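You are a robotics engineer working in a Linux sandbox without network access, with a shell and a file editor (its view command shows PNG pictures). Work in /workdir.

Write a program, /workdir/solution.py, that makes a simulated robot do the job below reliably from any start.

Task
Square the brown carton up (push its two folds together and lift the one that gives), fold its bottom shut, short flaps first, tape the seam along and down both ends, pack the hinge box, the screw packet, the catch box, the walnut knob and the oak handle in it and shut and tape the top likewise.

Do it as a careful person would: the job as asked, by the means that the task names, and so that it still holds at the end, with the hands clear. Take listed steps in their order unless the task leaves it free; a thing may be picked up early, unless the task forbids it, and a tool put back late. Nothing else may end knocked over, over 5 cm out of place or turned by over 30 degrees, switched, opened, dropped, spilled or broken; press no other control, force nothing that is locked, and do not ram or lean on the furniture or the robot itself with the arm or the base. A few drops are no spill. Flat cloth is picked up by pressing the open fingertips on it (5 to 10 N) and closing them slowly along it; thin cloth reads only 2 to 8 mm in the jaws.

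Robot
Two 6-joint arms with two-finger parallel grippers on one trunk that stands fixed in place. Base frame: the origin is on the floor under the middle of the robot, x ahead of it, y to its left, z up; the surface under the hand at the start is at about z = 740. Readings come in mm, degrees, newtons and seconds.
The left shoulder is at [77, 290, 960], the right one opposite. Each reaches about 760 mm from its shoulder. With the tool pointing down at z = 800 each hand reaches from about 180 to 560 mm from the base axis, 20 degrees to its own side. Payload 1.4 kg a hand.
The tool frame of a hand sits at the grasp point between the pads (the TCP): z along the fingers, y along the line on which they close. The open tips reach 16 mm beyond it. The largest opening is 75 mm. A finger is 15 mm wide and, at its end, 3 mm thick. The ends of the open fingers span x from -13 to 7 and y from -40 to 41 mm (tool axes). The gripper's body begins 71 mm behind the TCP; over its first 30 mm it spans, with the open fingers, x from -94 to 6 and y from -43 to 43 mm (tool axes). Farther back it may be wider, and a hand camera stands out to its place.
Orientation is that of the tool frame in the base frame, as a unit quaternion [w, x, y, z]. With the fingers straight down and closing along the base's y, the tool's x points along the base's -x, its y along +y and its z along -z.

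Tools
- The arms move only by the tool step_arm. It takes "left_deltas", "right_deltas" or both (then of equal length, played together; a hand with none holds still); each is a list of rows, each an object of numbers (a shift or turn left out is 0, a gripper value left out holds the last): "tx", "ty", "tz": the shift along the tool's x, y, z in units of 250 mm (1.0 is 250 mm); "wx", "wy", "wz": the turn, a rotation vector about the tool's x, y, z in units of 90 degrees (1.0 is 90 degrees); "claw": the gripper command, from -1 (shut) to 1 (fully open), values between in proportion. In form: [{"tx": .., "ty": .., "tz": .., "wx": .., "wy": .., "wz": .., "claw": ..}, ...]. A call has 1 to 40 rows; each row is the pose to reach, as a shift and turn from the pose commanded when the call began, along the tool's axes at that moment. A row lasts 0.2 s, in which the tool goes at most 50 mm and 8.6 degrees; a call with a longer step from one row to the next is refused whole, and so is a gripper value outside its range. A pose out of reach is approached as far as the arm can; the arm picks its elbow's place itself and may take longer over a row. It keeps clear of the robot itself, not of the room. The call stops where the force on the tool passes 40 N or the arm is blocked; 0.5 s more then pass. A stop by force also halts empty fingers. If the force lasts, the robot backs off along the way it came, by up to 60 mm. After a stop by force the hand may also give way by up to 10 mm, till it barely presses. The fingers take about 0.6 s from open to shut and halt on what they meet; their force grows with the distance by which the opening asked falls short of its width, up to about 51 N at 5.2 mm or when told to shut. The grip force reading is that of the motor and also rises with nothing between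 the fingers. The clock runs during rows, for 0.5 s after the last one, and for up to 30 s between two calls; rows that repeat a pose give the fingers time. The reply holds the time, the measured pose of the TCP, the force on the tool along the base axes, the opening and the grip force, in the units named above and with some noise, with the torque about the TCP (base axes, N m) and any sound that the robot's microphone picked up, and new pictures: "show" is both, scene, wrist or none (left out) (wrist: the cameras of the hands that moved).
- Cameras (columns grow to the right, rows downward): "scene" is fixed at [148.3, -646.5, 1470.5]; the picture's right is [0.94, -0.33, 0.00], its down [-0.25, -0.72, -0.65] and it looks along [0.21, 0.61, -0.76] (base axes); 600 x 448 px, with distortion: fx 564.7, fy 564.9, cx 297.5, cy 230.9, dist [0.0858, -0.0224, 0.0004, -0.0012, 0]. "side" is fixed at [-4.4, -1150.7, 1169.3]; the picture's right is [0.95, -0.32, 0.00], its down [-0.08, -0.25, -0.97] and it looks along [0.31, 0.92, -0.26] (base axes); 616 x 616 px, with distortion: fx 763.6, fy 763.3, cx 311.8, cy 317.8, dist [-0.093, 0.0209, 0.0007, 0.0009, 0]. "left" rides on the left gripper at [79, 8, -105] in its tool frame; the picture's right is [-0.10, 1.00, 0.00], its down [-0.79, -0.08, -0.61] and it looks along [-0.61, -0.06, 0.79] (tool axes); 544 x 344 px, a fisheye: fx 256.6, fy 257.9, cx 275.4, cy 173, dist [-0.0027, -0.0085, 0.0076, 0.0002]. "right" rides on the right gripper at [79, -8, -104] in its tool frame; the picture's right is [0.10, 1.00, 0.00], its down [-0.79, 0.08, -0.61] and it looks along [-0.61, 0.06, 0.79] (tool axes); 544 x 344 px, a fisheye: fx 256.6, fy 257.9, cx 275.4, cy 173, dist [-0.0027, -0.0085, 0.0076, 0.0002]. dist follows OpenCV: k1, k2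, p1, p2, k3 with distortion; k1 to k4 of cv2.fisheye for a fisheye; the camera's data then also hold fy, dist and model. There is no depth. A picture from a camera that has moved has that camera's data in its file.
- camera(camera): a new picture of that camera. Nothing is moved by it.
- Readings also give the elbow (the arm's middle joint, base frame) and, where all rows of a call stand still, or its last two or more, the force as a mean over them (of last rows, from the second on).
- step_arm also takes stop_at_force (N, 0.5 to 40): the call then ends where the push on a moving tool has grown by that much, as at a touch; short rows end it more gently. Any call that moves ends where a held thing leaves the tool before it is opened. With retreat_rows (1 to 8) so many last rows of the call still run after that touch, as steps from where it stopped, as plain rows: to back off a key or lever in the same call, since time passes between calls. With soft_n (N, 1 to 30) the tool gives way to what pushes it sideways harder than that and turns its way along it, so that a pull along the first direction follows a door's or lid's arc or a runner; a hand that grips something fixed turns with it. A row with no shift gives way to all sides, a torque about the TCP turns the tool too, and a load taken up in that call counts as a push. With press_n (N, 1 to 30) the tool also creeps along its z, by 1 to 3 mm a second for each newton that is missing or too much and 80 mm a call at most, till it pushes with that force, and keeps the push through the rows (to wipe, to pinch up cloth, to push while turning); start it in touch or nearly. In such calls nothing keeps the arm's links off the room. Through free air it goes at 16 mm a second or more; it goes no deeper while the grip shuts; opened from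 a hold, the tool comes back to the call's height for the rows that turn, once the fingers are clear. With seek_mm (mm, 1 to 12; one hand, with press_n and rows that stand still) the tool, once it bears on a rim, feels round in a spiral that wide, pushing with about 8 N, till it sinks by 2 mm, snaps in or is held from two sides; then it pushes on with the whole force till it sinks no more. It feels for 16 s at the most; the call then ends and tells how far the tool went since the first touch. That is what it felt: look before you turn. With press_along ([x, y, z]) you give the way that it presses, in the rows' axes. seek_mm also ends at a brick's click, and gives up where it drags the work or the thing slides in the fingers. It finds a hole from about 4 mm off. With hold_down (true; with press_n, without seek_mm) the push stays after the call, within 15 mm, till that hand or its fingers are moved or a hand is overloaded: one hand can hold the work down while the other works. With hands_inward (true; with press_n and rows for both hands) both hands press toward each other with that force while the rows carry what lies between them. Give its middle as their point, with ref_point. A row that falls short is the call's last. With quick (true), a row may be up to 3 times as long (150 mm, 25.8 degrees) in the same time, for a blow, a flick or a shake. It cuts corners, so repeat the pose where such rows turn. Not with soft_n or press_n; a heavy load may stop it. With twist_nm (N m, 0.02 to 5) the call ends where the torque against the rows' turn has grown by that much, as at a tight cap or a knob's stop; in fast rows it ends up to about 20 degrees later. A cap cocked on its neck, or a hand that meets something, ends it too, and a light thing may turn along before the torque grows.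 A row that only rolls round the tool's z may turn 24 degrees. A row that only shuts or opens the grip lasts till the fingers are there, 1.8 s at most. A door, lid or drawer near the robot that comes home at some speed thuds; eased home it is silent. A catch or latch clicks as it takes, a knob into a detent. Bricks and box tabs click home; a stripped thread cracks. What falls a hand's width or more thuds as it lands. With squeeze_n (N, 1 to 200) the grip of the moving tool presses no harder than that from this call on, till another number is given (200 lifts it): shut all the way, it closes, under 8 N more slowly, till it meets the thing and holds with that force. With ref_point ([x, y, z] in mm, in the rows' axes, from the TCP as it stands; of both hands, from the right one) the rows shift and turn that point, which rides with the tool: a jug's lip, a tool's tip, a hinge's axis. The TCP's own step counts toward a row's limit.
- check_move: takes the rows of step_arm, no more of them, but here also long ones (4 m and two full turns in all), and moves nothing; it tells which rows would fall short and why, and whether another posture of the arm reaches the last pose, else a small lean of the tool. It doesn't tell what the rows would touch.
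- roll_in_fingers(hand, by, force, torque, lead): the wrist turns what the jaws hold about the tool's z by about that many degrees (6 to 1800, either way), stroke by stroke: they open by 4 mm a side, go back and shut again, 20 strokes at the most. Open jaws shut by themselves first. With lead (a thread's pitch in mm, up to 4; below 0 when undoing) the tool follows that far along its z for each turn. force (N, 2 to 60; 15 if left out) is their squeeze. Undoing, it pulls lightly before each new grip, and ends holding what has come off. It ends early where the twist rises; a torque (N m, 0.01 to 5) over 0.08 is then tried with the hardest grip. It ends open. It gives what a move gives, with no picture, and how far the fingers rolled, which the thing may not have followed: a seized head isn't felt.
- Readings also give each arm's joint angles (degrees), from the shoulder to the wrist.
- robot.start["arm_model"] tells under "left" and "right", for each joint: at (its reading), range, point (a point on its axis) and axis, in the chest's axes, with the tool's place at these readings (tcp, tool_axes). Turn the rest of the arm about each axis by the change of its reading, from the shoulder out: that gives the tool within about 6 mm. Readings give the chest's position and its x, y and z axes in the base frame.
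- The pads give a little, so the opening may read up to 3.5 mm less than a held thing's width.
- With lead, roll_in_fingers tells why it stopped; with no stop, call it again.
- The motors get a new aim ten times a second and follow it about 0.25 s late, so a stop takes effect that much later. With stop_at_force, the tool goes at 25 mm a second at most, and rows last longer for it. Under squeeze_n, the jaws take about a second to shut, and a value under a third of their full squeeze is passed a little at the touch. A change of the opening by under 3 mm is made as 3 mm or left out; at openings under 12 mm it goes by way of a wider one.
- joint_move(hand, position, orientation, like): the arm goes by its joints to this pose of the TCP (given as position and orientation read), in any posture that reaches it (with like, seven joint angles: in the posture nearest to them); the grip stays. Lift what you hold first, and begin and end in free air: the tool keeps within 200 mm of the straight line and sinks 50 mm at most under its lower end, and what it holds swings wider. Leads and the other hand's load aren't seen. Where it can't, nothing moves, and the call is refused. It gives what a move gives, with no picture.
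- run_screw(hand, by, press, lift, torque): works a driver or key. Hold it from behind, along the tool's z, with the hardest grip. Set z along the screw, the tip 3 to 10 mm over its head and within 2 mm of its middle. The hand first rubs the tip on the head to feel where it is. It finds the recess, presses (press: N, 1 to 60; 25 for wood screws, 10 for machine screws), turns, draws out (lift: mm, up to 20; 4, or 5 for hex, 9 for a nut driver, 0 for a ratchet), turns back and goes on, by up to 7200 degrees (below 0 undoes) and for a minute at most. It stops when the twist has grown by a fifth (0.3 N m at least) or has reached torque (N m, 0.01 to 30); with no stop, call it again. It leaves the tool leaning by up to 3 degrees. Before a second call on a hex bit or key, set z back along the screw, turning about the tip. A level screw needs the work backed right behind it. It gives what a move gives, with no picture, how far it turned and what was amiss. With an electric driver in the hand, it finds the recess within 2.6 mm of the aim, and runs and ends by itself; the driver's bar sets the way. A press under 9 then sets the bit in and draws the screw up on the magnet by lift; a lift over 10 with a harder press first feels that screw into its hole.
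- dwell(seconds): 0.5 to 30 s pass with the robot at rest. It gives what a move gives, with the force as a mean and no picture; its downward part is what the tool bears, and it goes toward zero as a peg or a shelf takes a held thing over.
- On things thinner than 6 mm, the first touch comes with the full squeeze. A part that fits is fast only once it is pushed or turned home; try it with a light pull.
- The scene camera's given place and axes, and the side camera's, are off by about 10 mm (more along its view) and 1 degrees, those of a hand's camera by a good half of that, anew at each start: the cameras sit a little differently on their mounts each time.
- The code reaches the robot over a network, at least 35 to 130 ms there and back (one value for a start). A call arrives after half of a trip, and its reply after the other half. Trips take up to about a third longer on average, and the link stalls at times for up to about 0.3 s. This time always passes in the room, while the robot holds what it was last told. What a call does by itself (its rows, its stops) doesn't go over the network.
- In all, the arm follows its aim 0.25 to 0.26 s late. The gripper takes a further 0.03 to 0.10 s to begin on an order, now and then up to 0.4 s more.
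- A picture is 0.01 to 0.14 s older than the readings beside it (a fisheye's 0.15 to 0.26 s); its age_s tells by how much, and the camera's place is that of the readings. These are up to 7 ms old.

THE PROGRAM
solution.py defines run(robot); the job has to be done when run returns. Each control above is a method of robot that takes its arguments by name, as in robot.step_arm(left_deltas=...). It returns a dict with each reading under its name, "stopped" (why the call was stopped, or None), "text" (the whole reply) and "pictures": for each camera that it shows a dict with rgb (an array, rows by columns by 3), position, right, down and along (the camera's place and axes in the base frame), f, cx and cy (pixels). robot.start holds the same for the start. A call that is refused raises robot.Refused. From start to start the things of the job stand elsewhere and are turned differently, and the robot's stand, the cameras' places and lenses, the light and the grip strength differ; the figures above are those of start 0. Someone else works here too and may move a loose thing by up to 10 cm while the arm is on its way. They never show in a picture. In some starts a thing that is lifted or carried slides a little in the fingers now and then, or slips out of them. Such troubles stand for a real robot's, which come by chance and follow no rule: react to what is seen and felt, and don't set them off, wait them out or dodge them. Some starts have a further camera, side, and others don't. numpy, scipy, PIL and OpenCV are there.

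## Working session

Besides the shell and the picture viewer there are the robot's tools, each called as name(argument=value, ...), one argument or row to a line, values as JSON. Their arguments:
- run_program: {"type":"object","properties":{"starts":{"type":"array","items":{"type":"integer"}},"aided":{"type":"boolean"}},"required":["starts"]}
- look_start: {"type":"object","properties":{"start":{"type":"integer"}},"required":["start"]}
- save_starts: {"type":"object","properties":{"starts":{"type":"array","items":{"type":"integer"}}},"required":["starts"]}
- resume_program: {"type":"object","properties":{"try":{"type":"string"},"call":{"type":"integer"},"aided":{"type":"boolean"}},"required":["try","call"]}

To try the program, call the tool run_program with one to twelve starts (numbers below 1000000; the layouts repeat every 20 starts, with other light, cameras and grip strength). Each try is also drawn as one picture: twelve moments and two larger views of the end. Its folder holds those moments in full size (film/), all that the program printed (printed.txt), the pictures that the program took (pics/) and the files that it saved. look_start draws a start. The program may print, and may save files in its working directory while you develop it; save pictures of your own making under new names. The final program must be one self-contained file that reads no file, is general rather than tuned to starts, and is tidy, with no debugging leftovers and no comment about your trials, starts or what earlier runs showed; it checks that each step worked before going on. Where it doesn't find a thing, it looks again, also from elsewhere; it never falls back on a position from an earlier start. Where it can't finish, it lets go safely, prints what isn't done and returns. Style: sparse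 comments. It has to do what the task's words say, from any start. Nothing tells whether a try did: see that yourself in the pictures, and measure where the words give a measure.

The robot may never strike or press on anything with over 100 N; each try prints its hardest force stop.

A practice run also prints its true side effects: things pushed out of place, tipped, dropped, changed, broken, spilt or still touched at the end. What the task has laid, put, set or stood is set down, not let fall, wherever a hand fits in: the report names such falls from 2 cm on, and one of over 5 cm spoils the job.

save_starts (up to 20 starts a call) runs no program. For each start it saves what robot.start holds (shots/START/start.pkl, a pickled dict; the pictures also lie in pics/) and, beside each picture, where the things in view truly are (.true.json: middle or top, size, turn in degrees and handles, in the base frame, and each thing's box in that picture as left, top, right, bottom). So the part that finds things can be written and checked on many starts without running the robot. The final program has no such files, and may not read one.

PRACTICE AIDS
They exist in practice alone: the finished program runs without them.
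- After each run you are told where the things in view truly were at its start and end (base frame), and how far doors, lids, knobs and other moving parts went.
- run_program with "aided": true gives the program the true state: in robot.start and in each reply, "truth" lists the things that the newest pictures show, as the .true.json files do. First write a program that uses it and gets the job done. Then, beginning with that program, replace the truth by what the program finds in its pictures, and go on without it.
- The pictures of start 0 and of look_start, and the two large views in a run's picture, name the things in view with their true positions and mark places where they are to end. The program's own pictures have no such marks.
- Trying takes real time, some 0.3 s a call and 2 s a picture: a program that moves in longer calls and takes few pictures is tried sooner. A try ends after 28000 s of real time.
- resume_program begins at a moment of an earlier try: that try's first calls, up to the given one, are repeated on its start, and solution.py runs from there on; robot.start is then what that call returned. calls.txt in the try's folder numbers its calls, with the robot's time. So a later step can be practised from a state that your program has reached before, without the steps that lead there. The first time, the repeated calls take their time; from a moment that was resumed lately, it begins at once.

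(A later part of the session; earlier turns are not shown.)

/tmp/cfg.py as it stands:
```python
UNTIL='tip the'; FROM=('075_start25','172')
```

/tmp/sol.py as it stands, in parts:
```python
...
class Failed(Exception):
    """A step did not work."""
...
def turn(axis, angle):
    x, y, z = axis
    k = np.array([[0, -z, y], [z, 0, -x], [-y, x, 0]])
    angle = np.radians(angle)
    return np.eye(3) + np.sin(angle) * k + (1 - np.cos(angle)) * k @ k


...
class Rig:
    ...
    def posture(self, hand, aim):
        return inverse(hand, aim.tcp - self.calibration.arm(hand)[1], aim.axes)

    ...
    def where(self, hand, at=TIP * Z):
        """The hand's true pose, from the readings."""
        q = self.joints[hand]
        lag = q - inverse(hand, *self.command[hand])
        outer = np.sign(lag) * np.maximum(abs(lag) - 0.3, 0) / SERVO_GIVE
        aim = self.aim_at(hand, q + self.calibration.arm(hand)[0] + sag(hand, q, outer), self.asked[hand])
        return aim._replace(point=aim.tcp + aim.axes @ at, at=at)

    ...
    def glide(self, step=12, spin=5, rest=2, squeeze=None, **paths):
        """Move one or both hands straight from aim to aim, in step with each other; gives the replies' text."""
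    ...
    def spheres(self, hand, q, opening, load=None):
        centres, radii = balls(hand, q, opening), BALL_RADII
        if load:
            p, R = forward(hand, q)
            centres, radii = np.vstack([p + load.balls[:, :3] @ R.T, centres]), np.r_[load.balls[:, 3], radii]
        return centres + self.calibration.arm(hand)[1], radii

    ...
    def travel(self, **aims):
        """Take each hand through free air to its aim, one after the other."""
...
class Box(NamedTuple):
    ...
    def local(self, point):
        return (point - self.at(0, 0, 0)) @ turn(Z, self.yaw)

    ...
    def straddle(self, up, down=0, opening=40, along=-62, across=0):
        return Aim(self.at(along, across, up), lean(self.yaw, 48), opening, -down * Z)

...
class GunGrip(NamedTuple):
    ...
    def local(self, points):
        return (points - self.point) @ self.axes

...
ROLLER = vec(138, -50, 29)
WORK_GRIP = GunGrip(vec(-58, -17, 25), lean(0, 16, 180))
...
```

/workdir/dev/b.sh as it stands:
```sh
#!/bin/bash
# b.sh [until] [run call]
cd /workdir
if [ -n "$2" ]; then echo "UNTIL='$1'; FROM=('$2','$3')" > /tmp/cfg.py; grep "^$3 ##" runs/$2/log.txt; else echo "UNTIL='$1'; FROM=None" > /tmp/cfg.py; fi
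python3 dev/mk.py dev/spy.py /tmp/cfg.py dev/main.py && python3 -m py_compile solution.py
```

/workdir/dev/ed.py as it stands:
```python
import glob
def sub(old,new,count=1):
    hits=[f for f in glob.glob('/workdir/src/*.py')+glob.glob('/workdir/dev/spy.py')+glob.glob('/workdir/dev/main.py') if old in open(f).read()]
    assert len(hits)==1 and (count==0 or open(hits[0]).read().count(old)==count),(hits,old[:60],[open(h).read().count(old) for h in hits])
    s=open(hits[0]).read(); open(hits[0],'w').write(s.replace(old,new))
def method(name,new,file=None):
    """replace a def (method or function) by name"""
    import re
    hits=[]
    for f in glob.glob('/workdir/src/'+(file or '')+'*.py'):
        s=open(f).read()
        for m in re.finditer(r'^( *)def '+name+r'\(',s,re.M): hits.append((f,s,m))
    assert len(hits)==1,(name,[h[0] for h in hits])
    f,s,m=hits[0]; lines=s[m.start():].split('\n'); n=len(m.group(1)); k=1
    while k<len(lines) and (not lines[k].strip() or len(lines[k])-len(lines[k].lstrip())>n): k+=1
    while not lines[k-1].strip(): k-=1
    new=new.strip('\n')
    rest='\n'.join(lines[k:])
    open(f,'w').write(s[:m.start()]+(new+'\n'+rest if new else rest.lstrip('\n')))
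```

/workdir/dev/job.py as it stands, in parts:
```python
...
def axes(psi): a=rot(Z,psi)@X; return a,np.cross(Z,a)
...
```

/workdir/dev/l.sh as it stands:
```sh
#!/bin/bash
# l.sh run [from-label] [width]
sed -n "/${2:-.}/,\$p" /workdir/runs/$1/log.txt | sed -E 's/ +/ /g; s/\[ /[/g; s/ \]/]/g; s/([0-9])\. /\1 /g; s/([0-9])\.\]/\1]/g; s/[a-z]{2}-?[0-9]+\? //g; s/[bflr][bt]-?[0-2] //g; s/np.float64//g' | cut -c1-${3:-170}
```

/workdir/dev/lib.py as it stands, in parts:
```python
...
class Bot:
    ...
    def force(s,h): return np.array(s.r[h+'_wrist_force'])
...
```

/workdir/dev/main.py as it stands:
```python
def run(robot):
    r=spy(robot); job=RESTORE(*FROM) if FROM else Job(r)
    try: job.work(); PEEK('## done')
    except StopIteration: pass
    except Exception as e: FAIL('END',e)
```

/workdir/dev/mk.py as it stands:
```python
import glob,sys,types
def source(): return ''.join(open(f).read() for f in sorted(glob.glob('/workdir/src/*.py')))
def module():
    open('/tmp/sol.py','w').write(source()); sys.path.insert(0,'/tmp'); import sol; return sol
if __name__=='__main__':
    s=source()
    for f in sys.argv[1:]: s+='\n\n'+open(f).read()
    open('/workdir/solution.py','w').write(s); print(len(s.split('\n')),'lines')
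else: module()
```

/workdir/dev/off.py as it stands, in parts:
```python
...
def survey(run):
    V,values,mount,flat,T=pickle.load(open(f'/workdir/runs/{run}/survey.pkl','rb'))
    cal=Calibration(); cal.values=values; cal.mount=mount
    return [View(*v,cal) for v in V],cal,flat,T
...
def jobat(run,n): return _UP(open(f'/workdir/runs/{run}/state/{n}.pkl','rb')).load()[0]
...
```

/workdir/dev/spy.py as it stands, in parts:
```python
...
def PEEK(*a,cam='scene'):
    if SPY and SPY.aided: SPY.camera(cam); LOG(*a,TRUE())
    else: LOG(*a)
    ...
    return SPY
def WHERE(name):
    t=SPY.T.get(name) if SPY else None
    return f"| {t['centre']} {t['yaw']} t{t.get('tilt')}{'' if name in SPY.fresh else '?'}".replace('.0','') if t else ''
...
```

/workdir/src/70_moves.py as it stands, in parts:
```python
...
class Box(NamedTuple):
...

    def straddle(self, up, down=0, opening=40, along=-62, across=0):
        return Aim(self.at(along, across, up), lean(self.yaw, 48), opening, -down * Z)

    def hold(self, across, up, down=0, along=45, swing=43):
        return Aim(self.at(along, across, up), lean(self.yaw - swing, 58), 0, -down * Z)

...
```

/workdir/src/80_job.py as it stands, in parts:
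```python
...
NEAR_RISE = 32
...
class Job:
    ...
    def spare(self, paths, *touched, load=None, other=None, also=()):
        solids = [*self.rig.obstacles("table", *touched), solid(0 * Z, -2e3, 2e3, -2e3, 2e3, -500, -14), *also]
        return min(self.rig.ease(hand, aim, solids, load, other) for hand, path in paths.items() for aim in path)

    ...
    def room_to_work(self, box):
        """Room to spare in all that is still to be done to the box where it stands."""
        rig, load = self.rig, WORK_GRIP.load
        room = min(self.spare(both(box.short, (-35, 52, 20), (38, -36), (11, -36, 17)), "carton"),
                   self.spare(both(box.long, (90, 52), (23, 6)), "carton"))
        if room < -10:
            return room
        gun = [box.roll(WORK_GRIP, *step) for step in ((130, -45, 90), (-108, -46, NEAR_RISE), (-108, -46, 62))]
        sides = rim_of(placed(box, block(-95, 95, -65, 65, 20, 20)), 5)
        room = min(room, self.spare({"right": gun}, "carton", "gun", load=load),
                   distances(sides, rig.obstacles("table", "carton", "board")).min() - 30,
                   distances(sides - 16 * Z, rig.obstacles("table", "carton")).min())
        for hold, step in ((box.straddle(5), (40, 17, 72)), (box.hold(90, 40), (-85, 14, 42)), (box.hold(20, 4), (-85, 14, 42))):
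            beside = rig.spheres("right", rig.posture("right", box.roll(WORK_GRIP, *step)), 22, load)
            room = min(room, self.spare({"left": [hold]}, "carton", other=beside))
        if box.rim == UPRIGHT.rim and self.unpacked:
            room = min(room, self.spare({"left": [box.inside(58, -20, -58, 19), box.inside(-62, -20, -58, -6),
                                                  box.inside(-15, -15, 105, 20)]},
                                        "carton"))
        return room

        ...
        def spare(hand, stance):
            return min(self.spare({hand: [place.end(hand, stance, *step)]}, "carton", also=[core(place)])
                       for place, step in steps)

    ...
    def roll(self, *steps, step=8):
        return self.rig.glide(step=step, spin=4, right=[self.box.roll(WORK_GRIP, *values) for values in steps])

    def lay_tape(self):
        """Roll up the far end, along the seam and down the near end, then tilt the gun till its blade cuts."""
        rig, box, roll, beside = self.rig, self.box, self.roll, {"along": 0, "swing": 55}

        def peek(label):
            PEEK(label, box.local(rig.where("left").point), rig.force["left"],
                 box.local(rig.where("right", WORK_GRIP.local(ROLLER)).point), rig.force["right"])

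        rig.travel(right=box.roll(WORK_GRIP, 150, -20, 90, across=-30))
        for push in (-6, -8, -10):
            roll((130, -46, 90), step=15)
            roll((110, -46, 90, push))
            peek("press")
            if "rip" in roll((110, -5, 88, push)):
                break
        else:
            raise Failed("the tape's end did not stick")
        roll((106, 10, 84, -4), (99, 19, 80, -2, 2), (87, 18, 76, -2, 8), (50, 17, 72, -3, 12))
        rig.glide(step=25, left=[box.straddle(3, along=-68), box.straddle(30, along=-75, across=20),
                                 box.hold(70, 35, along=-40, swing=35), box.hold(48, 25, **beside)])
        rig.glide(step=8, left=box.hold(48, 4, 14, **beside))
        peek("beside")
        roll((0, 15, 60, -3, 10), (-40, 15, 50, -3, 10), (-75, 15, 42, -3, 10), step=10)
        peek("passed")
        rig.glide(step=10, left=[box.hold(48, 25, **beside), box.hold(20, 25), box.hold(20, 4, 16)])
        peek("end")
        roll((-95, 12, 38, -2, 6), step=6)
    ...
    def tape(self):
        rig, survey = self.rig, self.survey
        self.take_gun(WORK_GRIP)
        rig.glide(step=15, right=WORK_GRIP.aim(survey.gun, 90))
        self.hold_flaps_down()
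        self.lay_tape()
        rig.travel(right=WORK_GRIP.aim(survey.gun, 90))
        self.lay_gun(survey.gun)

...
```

```bash
cd /workdir && dev/l.sh 076_start25 . 200 | grep -v "failed\|FAILED\|## find" | head -90
```

```text
172 room to work 17.61
172 ## tape the bottom 602
175 gun [518.2 -488.4 35.9] 0.56 0.65 | [522, -480, 769] 37 t0
177 gun held 21.80 [-2.2 2.3 0.5]
182 still there 0.79 0.71
188 press [-59.8 -4.5 6.4] [0.4 0.2 19.4] [106.9 0.6 -47.3] [5.1 -4.9 -4.3] | C[320, -195, 854] y-46 t90 bb91 fb91 lb100 rb101 lw88 
189 > heard: rip
190 > heard: rip, rip
191 > heard: snap
193 beside [-5 48 2.2] [0.4 -0.1 15.5] [-13.4 -61.7 -33.9] [1.2 -1.7 -3.5] | C[236, -103, 856] y-56 t90 bb91 fb91 lb100 rb101 rw88 
195 passed [-8.1 47 -0.2] [0.8 1.7 15.2] [-69.6 -25.6 -10.1] [0.1 -6.6 -1.7] | C[288, 19, 854] y-102 t90 bb91 fb91 lb100 rb100 rw87 
197 end [1 29.9 -49.6] [0.6 0 0.5] [-116 -0.8 -23.6] [-0.4 -2.2 -4.7] | C[260, 84, 872] y-110 t91 bb91 fb91 lb100 rb100 rw87 
199 edge -104 [-111.9 1.8 -3.7]
201 down [0.9 29.9 -49.7] [1 -0.1 1] [-66.6 -29.3 -20.8] [-1.3 -1.2 -2.5] | C[247, 57, 854] y-110 t90 bb91 fb91 lb100 rb100 rw87 
212 gun laid [0.2 -0.5 -1]
214 ## check the bottom tape 968
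219 box [248.3 0.6 -23.4 -4.7 90 90 18.8 0] 0.53 | [295.5 32] -117.4 | C[238, 66, 854] y-117 t90 bb91 fb91 lb99 rb100 lw87 rw87 
228 box [247.5 -2.7 -20.9 -7.2 90 90 23.4 90] 0.47 | [295.5 32] -117.4 | C[238, 66, 854] y-117 t90 bb91 fb91 lb99 rb100 lw87 rw87 
240 identify (162, False, array([245., -35., 40., -19., 44., 90., 50., 90]), 0.23) | [295.5 32] -117.4 | C[238, 66, 854] y-117 t90 bb91 fb91 lb99 rb100 lw87 rw87 
252 identify (162, False, array([240., -17., -25., -3., 90., 90., 90., 90]), 0.5) | [295.5 32] -117.4 | C[238, 66, 854] y-117 t90 bb91 fb91 lb99 rb100 lw87 rw87 
264 identify (162, False, array([230., -28., -26., -6., 90., 90., 90., 90]), 0.26) | [295.5 32] -117.4 | C[238, 66, 854] y-117 t90 bb91 fb91 lb99 rb100 lw87 rw87 
276 identify (162, False, array([240., -16., -26., -3., 90., 90., 90., 90]), 0.47) | [295.5 32] -117.4 | C[238, 66, 854] y-117 t90 bb91 fb91 lb99 rb100 lw87 rw87 
288 identify (162, False, array([236., -25., -26., -3., 90., 90., 90., 90]), 0.39) | [295.5 32] -117.4 | C[238, 66, 854] y-117 t90 bb91 fb91 lb99 rb100 lw87 rw87 
300 identify (162, False, array([256., 12., -27., -2., 90., 90., 90., 90]), 0.59) | [295.5 32] -117.4 | C[238, 66, 854] y-117 t90 bb91 fb91 lb99 rb100 lw87 rw87 
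300 ## check the bottom tape 1222
305 box [301.4 -8.5 -29.4 4.8 90 90 4.4 90] 0.37 | [295.5 32] -117.4 | C[238, 66, 854] y-117 t90 bb91 fb91 lb99 rb100 lw87 rw87 
314 box [301.1 -9.1 -29.3 5 90 90 4.2 90] 0.39 | [295.5 32] -117.4 | C[238, 66, 854] y-117 t90 bb91 fb91 lb99 rb100 lw87 rw87 
326 identify (162, False, array([291., 28., -115., -5., 90., 90., 90., 90]), 0.7) | [295.5 32] -117.4 | C[238, 66, 854] y-117 t90 bb91 fb91 lb99 rb100 lw87 rw87 
326 ## check the bottom tape 1282
331 box [291.2 29.2 -115.3 -5.6 90 90 90 90] 0.66 | [295.5 32] -117.4 | C[238, 66, 854] y-117 t90 bb91 fb91 lb99 rb100 lw87 rw87 
335 tape [0.6 2.7 2.1 -0.6 -0.2 -0.9 1.2 63.1]
343 tape [1.6 2.7 2.1 0.1 0.2 -0.4 15.2 63.1]
343 room to work -104.59
343 workplace Box(x=390, y=-160, yaw=-48, rim=162) 24.54
343 ## make room at the bottom 1314
343 workplace Box(x=390, y=-160, yaw=-48, rim=162) 24.54
343 bear ((60, 0), 9) ((45, 0), 9)
348 still there 0.86 0.49
363 box [379.1 -170.1 -41.4 -5.6 90 90 90 90] 0.86 | [381 -168] -42.9 | C[333, -215, 854] y-43 t90 bb91 fb90 lb99 rb100 lw87 rw87 
363 room to work 0.67
363 workplace Box(x=390, y=-160, yaw=-48, rim=162) 24.54
363 ## make room at the bottom 1409
363 workplace Box(x=390, y=-160, yaw=-48, rim=162) 24.54
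363 bear ((60, 0), 10) ((60, 0), 9)
368 still there 0.39 0.30
383 box [384.9 -162.8 -44.5 -5.4 90 90 90 90] 0.90 | [386.5 -160.5] -45.8 | C[336, -205, 854] y-46 t90 bb90 fb90 lb99 rb100 lw87 rw87 
383 room to work 12.83
383 ## tape the bottom 1494
386 gun [534.9 -486.4 35] 0.63 0.69 | [536, -483, 769] 36 t0
388 gun [531.8 -489.1 34.8] 0.59 0.67 | [536, -483, 769] 36 t0
390 gun held 21.80 [-1.8 2.4 0.8]
395 still there 0.83 0.67
399 > heard: rip
400 press [-58.6 -3.7 6.5] [-0.6 1 19.9] [105.6 1.8 -46.2] [5.9 -5.9 -4.5] | C[340, -199, 854] y-41 t90 bb91 fb91 lb99 rb100 lw87 
401 > heard: rip
402 > heard: rip, rip
405 beside [-1.6 47 7.3] [-1.5 0.4 16.7] [39 4.5 14.3] [0.6 -1.6 10.8] | C[340, -199, 854] y-41 t90 bb91 fb91 lb99 rb100 lw87 rw87 
406 > heard: rip, rip, rip, rip
407 passed [-1.7 46.9 7.3] [-0.7 1 16.5] [-87.7 11.2 16.2] [1 -1.2 6.6] | C[340, -199, 854] y-41 t90 bb91 fb91 lb99 rb100 lw87 rw87 
409 end [45.2 17.3 6.3] [-0.7 0.4 17.4] [-87.9 11.1 16.1] [0.3 -1.7 6.7] | C[340, -199, 854] y-41 t90 bb91 fb91 lb99 rb100 lw87 rw87 
410 > heard: rip
411 edge -104 [-97.1 2.2 15.6]
412 edge -109 [-98.5 1 15.9]
413 edge -114 [-101.5 -1 15]
414 edge -119 [-124.9 2.5 0.1]
415 > heard: rip
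416 down [45.2 17.3 6.3] [-0.7 -0.7 18.8] [-113.9 1.9 -53.2] [-4.1 4.2 -3.1] | C[341, -202, 854] y-40 t90 bb91 fb91 lb99 rb100 lw87 rw87 
417 > heard: snap
424 gun laid [-2 1.7 0.3]
426 ## check the bottom tape 1825
431 box [385.9 -159.3 -39.8 -5 90 90 90 90] 0.75 | [389 -156.5] -40.2 | C[343, -205, 854] y-40 t90 bb91 fb91 lb99 rb100 lw87 rw87 
435 tape [116.3 114 95 115.6 110.6 105.7 102.8 52.5]
435 ## tip the carton over 1859
```

```bash
cd /workdir && cat > /tmp/e.py <<'E'
from ed import *
sub('''        roll((106, 10, 84, -4), (99, 19, 80, -2, 2), (87, 18, 76, -2, 8), (50, 17, 72, -3, 12))
''','''        peek("wall")
        for step in (106, 10, 84, -4), (99, 19, 80, -2, 2), (87, 18, 76, -2, 8), (50, 17, 72, -3, 12):
            roll(step)
            peek(step)
        raise StopIteration
''')
E
dev/py /tmp/e.py; dev/b.sh "tip the" 075_start25 172
```

```text
172 ## tape the bottom 718
2029 lines
```

resume_program(
  try="075_start25",
  call=172,
  aided=true,
)

```text
start 25: the program ran to its end; ended at 415 s after 26 calls; force stops 0; side effects: fit carton back bottom is still touched; fit carton front bottom is still touched; fit gun is still touched; picture: runs/077_start25/film.png
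truly, at the start (base frame, mm): brown carton middle [418.0, -114.0, 742.0], turned -79.0 degrees; hinge box middle [352.0, 194.0, 761.0], turned -130.0 degrees; brown carton inside top [377.0, -123.0, 808.0], turned -79.0 degrees; screw packet middle [272.0, 243.0, 763.0], turned -119.0 degrees; catch box middle [332.0, 327.0, 759.0], turned -126.0 degrees; walnut knob middle [416.0, 284.0, 765.0], turned 146.0 degrees; oak handle middle [425.0, 381.0, 760.0], turned 152.0 degrees; brown carton left bottom flap middle [336.0, -100.0, 748.0], turned to 0.0 degrees (shut 90.0, open 0.0); brown carton front bottom flap middle [339.0, -130.0, 742.0], turned to 0.0 degrees (shut 90.0, open 0.0); brown carton left wall middle [412.0, -85.0, 748.0], turned to 2.0 degrees (shut 90.0, open 0.0); fittings board middle [365.0, 295.0, 744.0], turned 146.0 degrees; brown carton left top flap middle [488.0, -69.0, 748.0], turned to 0.0 degrees (shut 90.0, open 0.0); brown carton back bottom flap middle [364.0, -258.0, 750.0], turned to 0.0 degrees (shut 90.0, open 0.0); brown carton front top flap middle [498.0, -98.0, 742.0], turned to 0.0 degrees (shut 90.0, open 0.0); brown carton back wall middle [444.0, -242.0, 750.0], turned to 178.0 degrees (shut 90.0, open 0.0); brown carton right bottom flap middle [374.0, -287.0, 744.0], turned to -0.0 degrees (shut 90.0, open 0.0)
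truly, at the end (base frame, mm): brown carton middle [317.0, -199.0, 854.0], turned -49.0 degrees; hinge box middle [352.0, 194.0, 761.0], turned -130.0 degrees; brown carton inside top [367.0, -155.0, 896.0], turned -49.0 degrees; screw packet middle [272.0, 243.0, 763.0], turned -119.0 degrees; brown carton left bottom flap middle [326.0, -109.0, 892.0], turned to 100.1 degrees (shut 90.0, open 0.0); brown carton left wall middle [305.0, -84.0, 854.0], turned to 88.0 degrees (shut 90.0, open 0.0); brown carton front bottom flap middle [342.0, -177.0, 902.0], turned to 90.8 degrees (shut 90.0, open 0.0); blue tape gun middle [401.0, -189.0, 1065.0], turned -40.0 degrees; brown carton back bottom flap middle [395.0, -136.0, 902.0], turned to 90.8 degrees (shut 90.0, open 0.0); brown carton back wall middle [420.0, -114.0, 854.0], turned to 92.0 degrees (shut 90.0, open 0.0); brown carton right bottom flap middle [412.0, -204.0, 892.0], turned to 100.8 degrees (shut 90.0, open 0.0); brown carton left top flap middle [305.0, -84.0, 776.0], turned to 1.1 degrees (shut 90.0, open 0.0); brown carton front top flap middle [317.0, -199.0, 773.0], turned to 0.6 degrees (shut 90.0, open 0.0); brown carton back top flap middle [420.0, -115.0, 773.0], turned to 1.4 degrees (shut 90.0, open 0.0); brown carton right wall middle [433.0, -229.0, 854.0], turned to 88.0 degrees (shut 90.0, open 0.0); brown carton right top flap middle [432.0, -230.0, 777.0], turned to 0.0 degrees (shut 90.0, open 0.0)
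truly, parts that move: brown carton left bottom flap turns from 90 (shut) to 0 (open) degrees: 0 at the start, 0 to 100.1 on the way, 100.1 at the end; brown carton front bottom flap turns from 90 (shut) to 0 (open) degrees: 0 at the start, 0 to 90.8 on the way, 90.8 at the end; brown carton left wall turns from 90 (shut) to 0 (open) degrees: 2 at the start, 2 to 88 on the way, 88 at the end; brown carton left top flap turns from 90 (shut) to 0 (open) degrees: 0 at the start, 0 to 1.1 on the way, 1.1 at the end; brown carton back bottom flap turns from 90 (shut) to 0 (open) degrees: 0 at the start, 0 to 90.8 on the way, 90.8 at the end; brown carton front top flap turns from 90 (shut) to 0 (open) degrees: 0 at the start, 0 to 0.6 on the way, 0.6 at the end; brown carton back wall turns from 90 (shut) to 0 (open) degrees: 178 at the start, 92 to 178 on the way, 92 at the end; brown carton right bottom flap turns from 90 (shut) to 0 (open) degrees: -0 at the start, -0 to 100.8 on the way, 100.8 at the end
```

```bash
cd /workdir && dev/l.sh 077_start25 press 200
```

```text
188 press [-61.1 -4 5.8] [0.3 0.2 19.5] [112.4 3 -45.9] [5.4 -5.1 -4] | C[317, -199, 854] y-49 t90 bb91 fb91 lb100 rb101 lw88 
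189 > heard: rip
190 wall [-60.7 -4.2 6.4] [-0.9 -0.3 20.2] [105.1 -1 -6.7] [2.5 -3.5 -5.2] | C[313, -195, 858] y-49 t90 bb91 fb91 lb100 rb101 lw88 rw88 
191 > heard: rip
192 (106, 10, 84, -4) [-60.8 -4.4 6.1] [0.2 -0.2 20.8] [71.2 3.3 15.7] [0.9 -1.2 -1.8] | C[317, -199, 854] y-49 t90 bb91 fb91 lb100 rb101 lw88 
194 (99, 19, 80, -2, 2) [-60.8 -4.4 6.1] [0.4 -0.1 19.7] [70.8 -2.2 15] [1.3 -1 -0.7] | C[317, -199, 854] y-49 t90 bb91 fb91 lb100 rb101 lw88 
195 > heard: rip
196 (87, 18, 76, -2, 8) [-60.8 -4.4 6.1] [0.4 0.1 19.4] [67.8 1.2 14.7] [-0.9 -1 6.4] | C[317, -199, 854] y-49 t90 bb91 fb91 lb100 rb101 lw88 
197 > heard: rip
198 (50, 17, 72, -3, 12) [-60.8 -4.4 6.1] [-0.7 0.2 20.6] [36.9 4.1 14.3] [0.6 -1.1 9.3] | C[317, -199, 854] y-49 t90 bb91 fb91 lb100 rb101 lw88 rw88 
```

```bash
cd /workdir && cat > /tmp/h.py <<'E'
from off import *
for run,call in (('075_start25',172),('075_start15',414),('075_start11',417)):
    job=jobat(run,call)
    rig,box,load=job.rig,job.box,WORK_GRIP.load
    print(run)
    for along in (-62,-50,-40,-30,-20):
        hold=box.straddle(5,18,40,along); out=[]
        for step in ((110,-46,90),(99,19,80),(60,17,80),(50,17,80),(40,17,80),(30,17,80),(40,17,72),(40,17,86)):
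            beside=rig.spheres("right",rig.posture("right",box.roll(WORK_GRIP,*step)),22,load)
            out.append((round(job.spare({"left":[hold]},"carton",other=beside)),round(job.spare({"right":[box.roll(WORK_GRIP,*step)]},"carton","gun",load=load))))
        print(along,round(job.spare({"left":[hold]},"carton")),out)
E
dev/py /tmp/h.py
```

```text
075_start25
-62 69 [(69, 62), (69, 82), (69, 94), (69, 98), (69, 98), (68, 96), (57, 89), (69, 87)]
-50 74 [(74, 62), (74, 82), (74, 94), (74, 98), (66, 98), (56, 96), (45, 89), (67, 87)]
-40 79 [(79, 62), (79, 82), (75, 94), (66, 98), (56, 98), (47, 96), (36, 89), (57, 87)]
-30 84 [(84, 62), (84, 82), (66, 94), (56, 98), (47, 98), (37, 96), (26, 89), (48, 87)]
-20 89 [(89, 62), (89, 82), (56, 94), (47, 98), (37, 98), (28, 96), (17, 89), (38, 87)]
075_start15
-62 84 [(84, 49), (84, 103), (84, 93), (84, 91), (77, 90), (68, 88), (58, 81), (78, 96)]
-50 93 [(93, 49), (93, 103), (85, 93), (75, 91), (66, 90), (56, 88), (46, 81), (67, 96)]
-40 100 [(100, 49), (100, 103), (75, 93), (66, 91), (56, 90), (47, 88), (37, 81), (57, 96)]
-30 107 [(107, 49), (104, 103), (66, 93), (56, 91), (47, 90), (37, 88), (27, 81), (48, 96)]
-20 114 [(111, 49), (94, 103), (56, 93), (47, 91), (37, 90), (28, 88), (18, 81), (38, 96)]
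075_start11
-62 42 [(42, 49), (42, 90), (42, 80), (42, 77), (42, 75), (42, 74), (42, 66), (42, 82)]
-50 51 [(51, 49), (51, 90), (51, 80), (51, 77), (51, 75), (51, 74), (45, 66), (51, 82)]
-40 58 [(58, 49), (58, 90), (58, 80), (58, 77), (56, 75), (47, 74), (36, 66), (57, 82)]
-30 65 [(65, 49), (65, 90), (65, 80), (56, 77), (47, 75), (37, 74), (26, 66), (48, 82)]
-20 72 [(72, 49), (72, 90), (56, 80), (47, 77), (37, 75), (28, 74), (17, 66), (38, 82)]
```

```bash
cd /workdir && cat > /tmp/h.py <<'E'
from off import *
for run,call in (('075_start25',172),('075_start15',414),('075_start11',417)):
    job=jobat(run,call)
    rig,box,load=job.rig,job.box,WORK_GRIP.load
    print(run)
    for across,along,swing in ((20,45,43),(5,45,43),(5,45,55),(5,55,50),(5,60,43),(10,30,55),(0,50,50)):
        hold=box.hold(across,4,16,along,swing); out=[]
        for step in ((-65,15,44),(-75,15,42),(-108,-10,35),(-108,-46,32),(-108,-46,62),(-108,-46,72)):
            beside=rig.spheres("right",rig.posture("right",box.roll(WORK_GRIP,*step)),22,load)
            out.append(round(job.spare({"left":[hold]},"carton",other=beside)))
        print((across,along,swing),round(job.spare({"left":[hold]},"carton")),out)
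E
dev/py /tmp/h.py; sed -n '/def gun_shape/,/^def [a-f]/p' src/45_shapes.py | head -40
```

```text
075_start25
(20, 45, 43) 102 [26, 26, 45, 70, 26, 12]
(5, 45, 43) 105 [13, 13, 34, 60, 16, 0]
(5, 45, 55) 82 [31, 33, 39, 62, 33, 17]
(5, 55, 50) 86 [24, 25, 38, 62, 33, 16]
(5, 60, 43) 97 [13, 13, 40, 65, 28, 9]
(10, 30, 55) 88 [21, 33, 49, 72, 27, 15]
(0, 50, 50) 91 [19, 20, 39, 64, 27, 9]
075_start15
(20, 45, 43) 80 [22, 21, 43, 67, 26, 12]
(5, 45, 43) 83 [9, 8, 32, 60, 16, 0]
(5, 45, 55) 86 [22, 21, 32, 55, 32, 17]
(5, 55, 50) 87 [19, 22, 33, 56, 26, 16]
(5, 60, 43) 87 [8, 9, 38, 61, 18, 9]
(10, 30, 55) 81 [21, 31, 41, 62, 27, 15]
(0, 50, 50) 87 [15, 17, 36, 59, 23, 9]
075_start11
(20, 45, 43) 94 [26, 26, 45, 70, 26, 12]
(5, 45, 43) 99 [14, 14, 34, 60, 16, 0]
(5, 45, 55) 86 [31, 33, 62, 85, 33, 17]
(5, 55, 50) 92 [24, 25, 54, 79, 33, 16]
(5, 60, 43) 99 [13, 14, 40, 66, 28, 9]
(10, 30, 55) 85 [21, 33, 59, 74, 27, 15]
(0, 50, 50) 93 [20, 20, 48, 74, 27, 9]
def gun_shape(state):
    """The blue parts of the tape gun lying on its side: the handle and the hub of the roll."""
    return placed(state, np.vstack([block(-152, -29, -28, -6, 13, 45), drum(30, 12, 35, 54, 55)[12:]]))


def placard_shape(state):
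    return placed(state, [[[-210, 0, 0], [210, 0, 0], [210, 96, 265], [-210, 96, 265]]])


class Fitting(NamedTuple):
    """A thing to pack, with its place along the box and above the box's floor."""

    name: str
    size: tuple
    cue: str
    along: float
    base: float = 0

    @property
    def turns(self):
        return (0,) if self.size[0] == self.size[1] else range(0, 180, 10)

    @property
    def rests(self):
        length, width, height = self.size
        return [self] if length == width else [self, self._replace(size=(length, height, width))]

    def shape(self, state):
        """State: x, y, yaw and the height of its foot above the table."""
        length, width, height = self.size
        if length == width:
            faces = np.vstack([drum(0, 0, 19, 20, 32), drum(0, 0, 13, 0, 6)[:12]])
        else:
            faces = block(-length / 2, length / 2, -width / 2, width / 2, 0, height)
        return placed(state, faces + state[3] * Z)


FITTINGS = (Fitting("screw packet", (56, 40, 30), "warm", 60), Fitting("walnut knob", (38, 38, 34), "walnut", -64),
            Fitting("oak handle", (90, 18, 25), "warm", -24), Fitting("catch box", (60, 32, 22), "white", 12),
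            Fitting("hinge box", (80, 42, 26), "blue", 4, 24))
```

```bash
cd /workdir && cat > /tmp/e.py <<'E'
from ed import *
method('lay_tape','''
    def roller(self):
        return self.box.local(self.rig.where("right", WORK_GRIP.local(ROLLER)).point)

    def start_tape(self):
        """Stick the tape's end on the far wall and roll it up over the edge."""
        self.rig.travel(right=self.box.roll(WORK_GRIP, 150, -20, 90, across=-30))
        for push in (-6, -8, -10):
            self.roll((130, -46, 90), step=15)
            self.roll((110, -46, 90, push))
            TAPE(self, "press")
            if "rip" in self.roll((110, -30, 90, push), (110, -5, 88, push + 2)):
                break
        else:
            raise Failed("the tape's end did not stick")
        for up in range(10, 40, 6):
            TAPE(self, "wall")
            self.roll((107, up, 84, -2.5))
            if self.roller()[0] < 99 and self.roller()[2] > 9:
                break
        self.roll((92, max(up, 18), 80, -2, 1), (80, 17, 77, -2, 7), (55, 17, 74, -2, 12))
        TAPE(self, "top")
        if self.roller()[0] > 72 or abs(self.roller()[2] - 15) > 9:
            raise Failed("the gun's roller did not come up onto the seam")

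    def run_tape(self):
        """Roll along the seam and over the near edge, the left hand changing its hold while the gun stands."""
        rig, box = self.rig, self.box
        rig.glide(step=20, left=[box.straddle(3, along=-36), box.straddle(30, along=-45, across=20),
                                 box.hold(-30, 60, 35, swing=35), box.hold(0, 48, 25)])
        rig.glide(step=8, left=box.hold(0, 48, 4, 14))
        self.roll((0, 15, 60, -2, 10), (-40, 15, 50, -2, 10), (-68, 15, 43, -2, 10), step=10)
        TAPE(self, "passed")
        rig.glide(step=10, left=[box.hold(0, 48, 25), box.hold(45, 8, 25), box.hold(45, 8, 4, 16)])
        self.roll((-95, 12, 38, -2, 6), step=6)
        for along in range(-104, -150, -5):
            self.roll((along, 5, 35, 0, 2), step=6)
            if self.roller()[2] < 6:
                break

    def finish_tape(self):
        """Roll down the near wall, then tilt the gun till its blade cuts."""
        box = self.box
        for step in (-108, -8, 34, 0, 4), (-108, -12, NEAR_RISE, 4, 3), (-108, -14, NEAR_RISE, 7, 2), (-108, -22, NEAR_RISE, 7, 2), (-108, -30, NEAR_RISE, 7, 2), (-108, -38, NEAR_RISE, 7, 2), (-108, -46, NEAR_RISE, 7, 2), (-108, -46, 40, 6, 2), (-108, -46, 48, 6, 2), (-108, -46, 55, 6, 2):
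            self.roll(step, step=6)
            TAPE(self, step)
        heard = self.roll((-108, -46, 62, 6, 2))
        raise StopIteration
        for rise in (67, 72, 77):
            if "snap" not in heard:
                heard = self.roll((-108, -48, rise, 6, 3))
        self.survey.box[4:], self.freshly_taped = 90, True
        self.roll((-140, -44, 55))
        self.rig.glide(step=25, left=[box.hold(45, 25, 30), box.hold(-10, 150, 80, swing=25)])
        self.roll((-130, 50, 60), (60, 50, 70, 0, 0, -80), step=25)
''')
sub('''        self.lay_tape()
''','''        self.start_tape()
        self.run_tape()
        self.finish_tape()
''')
sub('opening=40, along=-62, across=0','opening=40, along=-30, across=0')
sub('def hold(self, across, up, down=0, along=45, swing=43):','def hold(self, along, across, up, down=0, swing=55):')
sub('''        for hold, step in ((box.straddle(5), (40, 17, 72)), (box.hold(90, 40), (-85, 14, 42)), (box.hold(20, 4), (-85, 14, 42))):
''','''        for hold, step in ((box.straddle(5), (45, 17, 74)), (box.hold(0, 48, 4), (-30, 15, 52)),
                           (box.hold(45, 8, 4), (-80, 14, 42))):
''')
sub('''def WHERE(name):''','''def TAPE(job,label):
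    r=job.rig; R=r.where('right').axes@WORK_GRIP.axes.T
    PEEK(label,job.box.local(r.where("left").point),r.force["left"],job.roller(),r.force["right"]@turn(Z,job.box.yaw),round(np.degrees(np.arcsin(-R[2,0]))))
def WHERE(name):''')
E
dev/py /tmp/e.py; dev/b.sh "tip the" 075_start15 414
```

```text
414 ## tape the top 1858
2042 lines
```

resume_program(
  try="075_start15",
  call=414,
  aided=true,
)

```text
start 15: the program ran to its end; ended at 1020 s after 48 calls; force stops 0; side effects: fit carton front top is still touched; fit gun is still touched; picture: runs/078_start15/film.png
truly, at the start (base frame, mm): brown carton middle [399.0, -125.0, 742.0], turned -77.0 degrees; hinge box middle [341.0, 148.0, 761.0], turned 166.0 degrees; brown carton inside top [358.0, -135.0, 808.0], turned -77.0 degrees; screw packet middle [350.0, 242.0, 763.0], turned 177.0 degrees; catch box middle [451.0, 225.0, 759.0], turned 170.0 degrees; walnut knob middle [450.0, 130.0, 765.0], turned 82.0 degrees; oak handle middle [541.0, 166.0, 760.0], turned 88.0 degrees; fittings board middle [437.0, 181.0, 744.0], turned 82.0 degrees; brown carton left bottom flap middle [317.0, -113.0, 748.0], turned to 0.0 degrees (shut 90.0, open 0.0); brown carton front bottom flap middle [320.0, -144.0, 742.0], turned to 0.0 degrees (shut 90.0, open 0.0); brown carton left wall middle [392.0, -96.0, 748.0], turned to 2.0 degrees (shut 90.0, open 0.0); brown carton back bottom flap middle [349.0, -270.0, 750.0], turned to 0.0 degrees (shut 90.0, open 0.0); brown carton left top flap middle [467.0, -78.0, 748.0], turned to 0.0 degrees (shut 90.0, open 0.0); brown carton back wall middle [429.0, -251.0, 750.0], turned to 178.0 degrees (shut 90.0, open 0.0); brown carton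 front top flap middle [478.0, -106.0, 742.0], turned to 0.0 degrees (shut 90.0, open 0.0); brown carton right bottom flap middle [360.0, -298.0, 744.0], turned to -0.0 degrees (shut 90.0, open 0.0)
truly, at the end (base frame, mm): brown carton middle [470.0, -36.0, 790.0], turned -46.0 degrees; hinge box middle [405.0, -85.0, 778.0], turned -148.0 degrees; brown carton inside top [422.0, -82.0, 748.0], turned -46.0 degrees; screw packet middle [455.0, -153.0, 762.0], turned -138.0 degrees; catch box middle [417.0, -115.0, 763.0], turned -137.0 degrees; walnut knob middle [357.0, -42.0, 765.0], turned 144.0 degrees; oak handle middle [405.0, -92.0, 753.0], turned -137.0 degrees; brown carton right top flap middle [467.0, -130.0, 834.0], turned to 90.2 degrees (shut 90.0, open 0.0); brown carton front top flap middle [447.0, -59.0, 838.0], turned to 90.4 degrees (shut 90.0, open 0.0); brown carton back top flap middle [400.0, -108.0, 838.0], turned to 90.3 degrees (shut 90.0, open 0.0); blue tape gun middle [325.0, 14.0, 938.0], turned -44.0 degrees; brown carton right wall middle [490.0, -153.0, 790.0], turned to 88.3 degrees (shut 90.0, open 0.0); brown carton left top flap middle [380.0, -37.0, 834.0], turned to 90.1 degrees (shut 90.0, open 0.0); brown carton back wall middle [376.0, -131.0, 790.0], turned to 91.7 degrees (shut 90.0, open 0.0); brown carton right bottom flap middle [467.0, -130.0, 745.0], turned to 89.8 degrees (shut 90.0, open 0.0); brown carton front bottom flap middle [447.0, -59.0, 742.0], turned to 90.2 degrees (shut 90.0, open 0.0)
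truly, parts that move: brown carton left bottom flap turns from 90 (shut) to 0 (open) degrees: 0 at the start, 0 to 166 on the way, 90.4 at the end; brown carton front bottom flap turns from 90 (shut) to 0 (open) degrees: 0 at the start, -1.5 to 90.9 on the way, 90.2 at the end; brown carton left wall turns from 90 (shut) to 0 (open) degrees: 2 at the start, 2 to 135 on the way, 88.3 at the end; brown carton back bottom flap turns from 90 (shut) to 0 (open) degrees: 0 at the start, -20.1 to 90.9 on the way, 90.3 at the end; brown carton left top flap turns from 90 (shut) to 0 (open) degrees: 0 at the start, -4.2 to 145.7 on the way, 90.1 at the end; brown carton back wall turns from 90 (shut) to 0 (open) degrees: 178 at the start, 45 to 178 on the way, 91.7 at the end; brown carton front top flap turns from 90 (shut) to 0 (open) degrees: 0 at the start, -14 to 90.4 on the way, 90.4 at the end; brown carton right bottom flap turns from 90 (shut) to 0 (open) degrees: -0 at the start, -0 to 166.3 on the way, 89.8 at the end
```

```bash
cd /workdir && dev/l.sh 078_start15 . 200
```

```text
414 room to work 17.64
414 ## tape the top 1727
417 gun [413.3 -568.1 20.1] 0.67 0.76 | [415, -566, 769] 21 t0
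419 gun held 22.00 [-1 -0.9 1.4]
424 still there 0.65 0.38
428 > heard: rip
429 press [-32.5 -3 3.2] [0.8 1.5 19.3] [108.8 1.6 -44.9] [7.1 0.7 -3.5] 90 | C[469, -36, 790] y-46 t90 bb90 lb90 bt90 ft90 lt90 rt90 lw88 
430 > heard: rip
431 wall [-32.4 -2.9 3.3] [0.3 -0.5 18.5] [110.3 1.5 -5.4] [3.9 0.5 -5.2] 88 | C[469, -36, 790] y-46 t90 bb90 lb90 bt90 ft90 lt90 rt90 lw88 
433 > heard: rip, rip
434 top [-32.4 -2.9 3.1] [-0.6 1.2 19.3] [45.5 -2.2 11.2] [1.8 -0.4 10.2] 75 | C[469, -36, 790] y-46 t90 bb90 lb90 bt90 ft90 lt90 rt90 lw88 
437 > heard: rip, rip, rip, rip
438 passed [-2.6 45.6 3.4] [0.1 -0.7 15.9] [-72.8 4.2 13.4] [1.8 -1.5 6.6] 43 | C[469, -36, 790] y-46 t90 fb90 lb90 bt90 ft90 lt90 rt90 lw88 rw88 
440 > heard: rip
443 (-108, -8, 34, 0, 4) [45 7.5 4.3] [-1.1 0.1 16] [-120.7 1.5 -22.7] [0.2 -0.8 -3.7] 38 | C[469, -36, 790] y-46 t90 fb90 rb90 bt90 ft90 lt90 rt90 rw88 
445 (-108, -12, 32, 4, 3) [44.9 7.4 4.3] [-1 -0.3 16.6] [-107.7 -4.1 -19.8] [-1.8 0.1 -2.7] 33 | C[469, -36, 790] y-46 t90 fb90 rb90 bt90 ft90 lt90 rt90 rw88 
446 > heard: rip
447 (-108, -14, 32, 7, 2) [44.8 7.5 4.3] [-0.6 0 16.9] [-107.3 -3.9 -19.9] [-4.6 -1.7 -3.8] 33 | C[469, -36, 790] y-46 t90 fb90 rb90 bt90 ft90 lt90 rt90 rw88 
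449 (-108, -22, 32, 7, 2) [44.7 7.4 4.3] [-1.1 1.2 16.7] [-107.3 -3.2 -26.5] [-4.9 -0.7 -2.2] 33 | C[469, -36, 790] y-46 t90 fb90 rb90 bt90 ft90 lt90 rt90 rw88 
451 (-108, -30, 32, 7, 2) [44.7 7.4 4.3] [-1.1 -0.4 16.2] [-107.8 -2.6 -34.2] [-4.8 0.1 -2.6] 33 | C[469, -36, 790] y-46 t90 fb90 rb90 bt90 ft90 lt90 rt90 rw88 
452 > heard: rip
453 (-108, -38, 32, 7, 2) [44.7 7.4 4.3] [-0.2 0 16.9] [-107 -2.5 -44.1] [-5.8 -1.4 -2.8] 33 | C[469, -36, 790] y-46 t90 fb90 rb90 bt90 ft90 lt90 rt90 rw88 
454 > heard: snap, rip
455 (-108, -46, 32, 7, 2) [44.7 7.4 4.3] [-1.5 0.5 16.5] [-107 -2.3 -51.7] [-5.8 0.4 -2.2] 33 | C[469, -36, 790] y-46 t90 fb90 rb90 bt90 ft90 lt90 rt90 rw88 
457 (-108, -46, 40, 6, 2) [44.7 7.4 4.3] [-1 0.6 16] [-106.6 -2.4 -50.4] [-5.6 1.5 -4.4] 40 | C[469, -36, 790] y-46 t90 fb90 rb90 bt90 ft90 lt90 rt90 rw88 
459 (-108, -46, 48, 6, 2) [44.7 7.4 4.3] [-0.5 1.4 16.6] [-107 -3.3 -49.9] [-5.8 1 -4.6] 48 | C[469, -36, 790] y-46 t90 fb90 rb90 bt90 ft90 lt90 rt90 rw88 
460 > heard: snap
461 (-108, -46, 55, 6, 2) [44.7 7.4 4.1] [-1.1 0.4 17.2] [-108.5 -1.6 -48.6] [-7.6 0.7 -3.9] 55 | C[470, -36, 790] y-46 t90 fb90 rb90 bt90 ft90 lt90 rt90 rw88 
```

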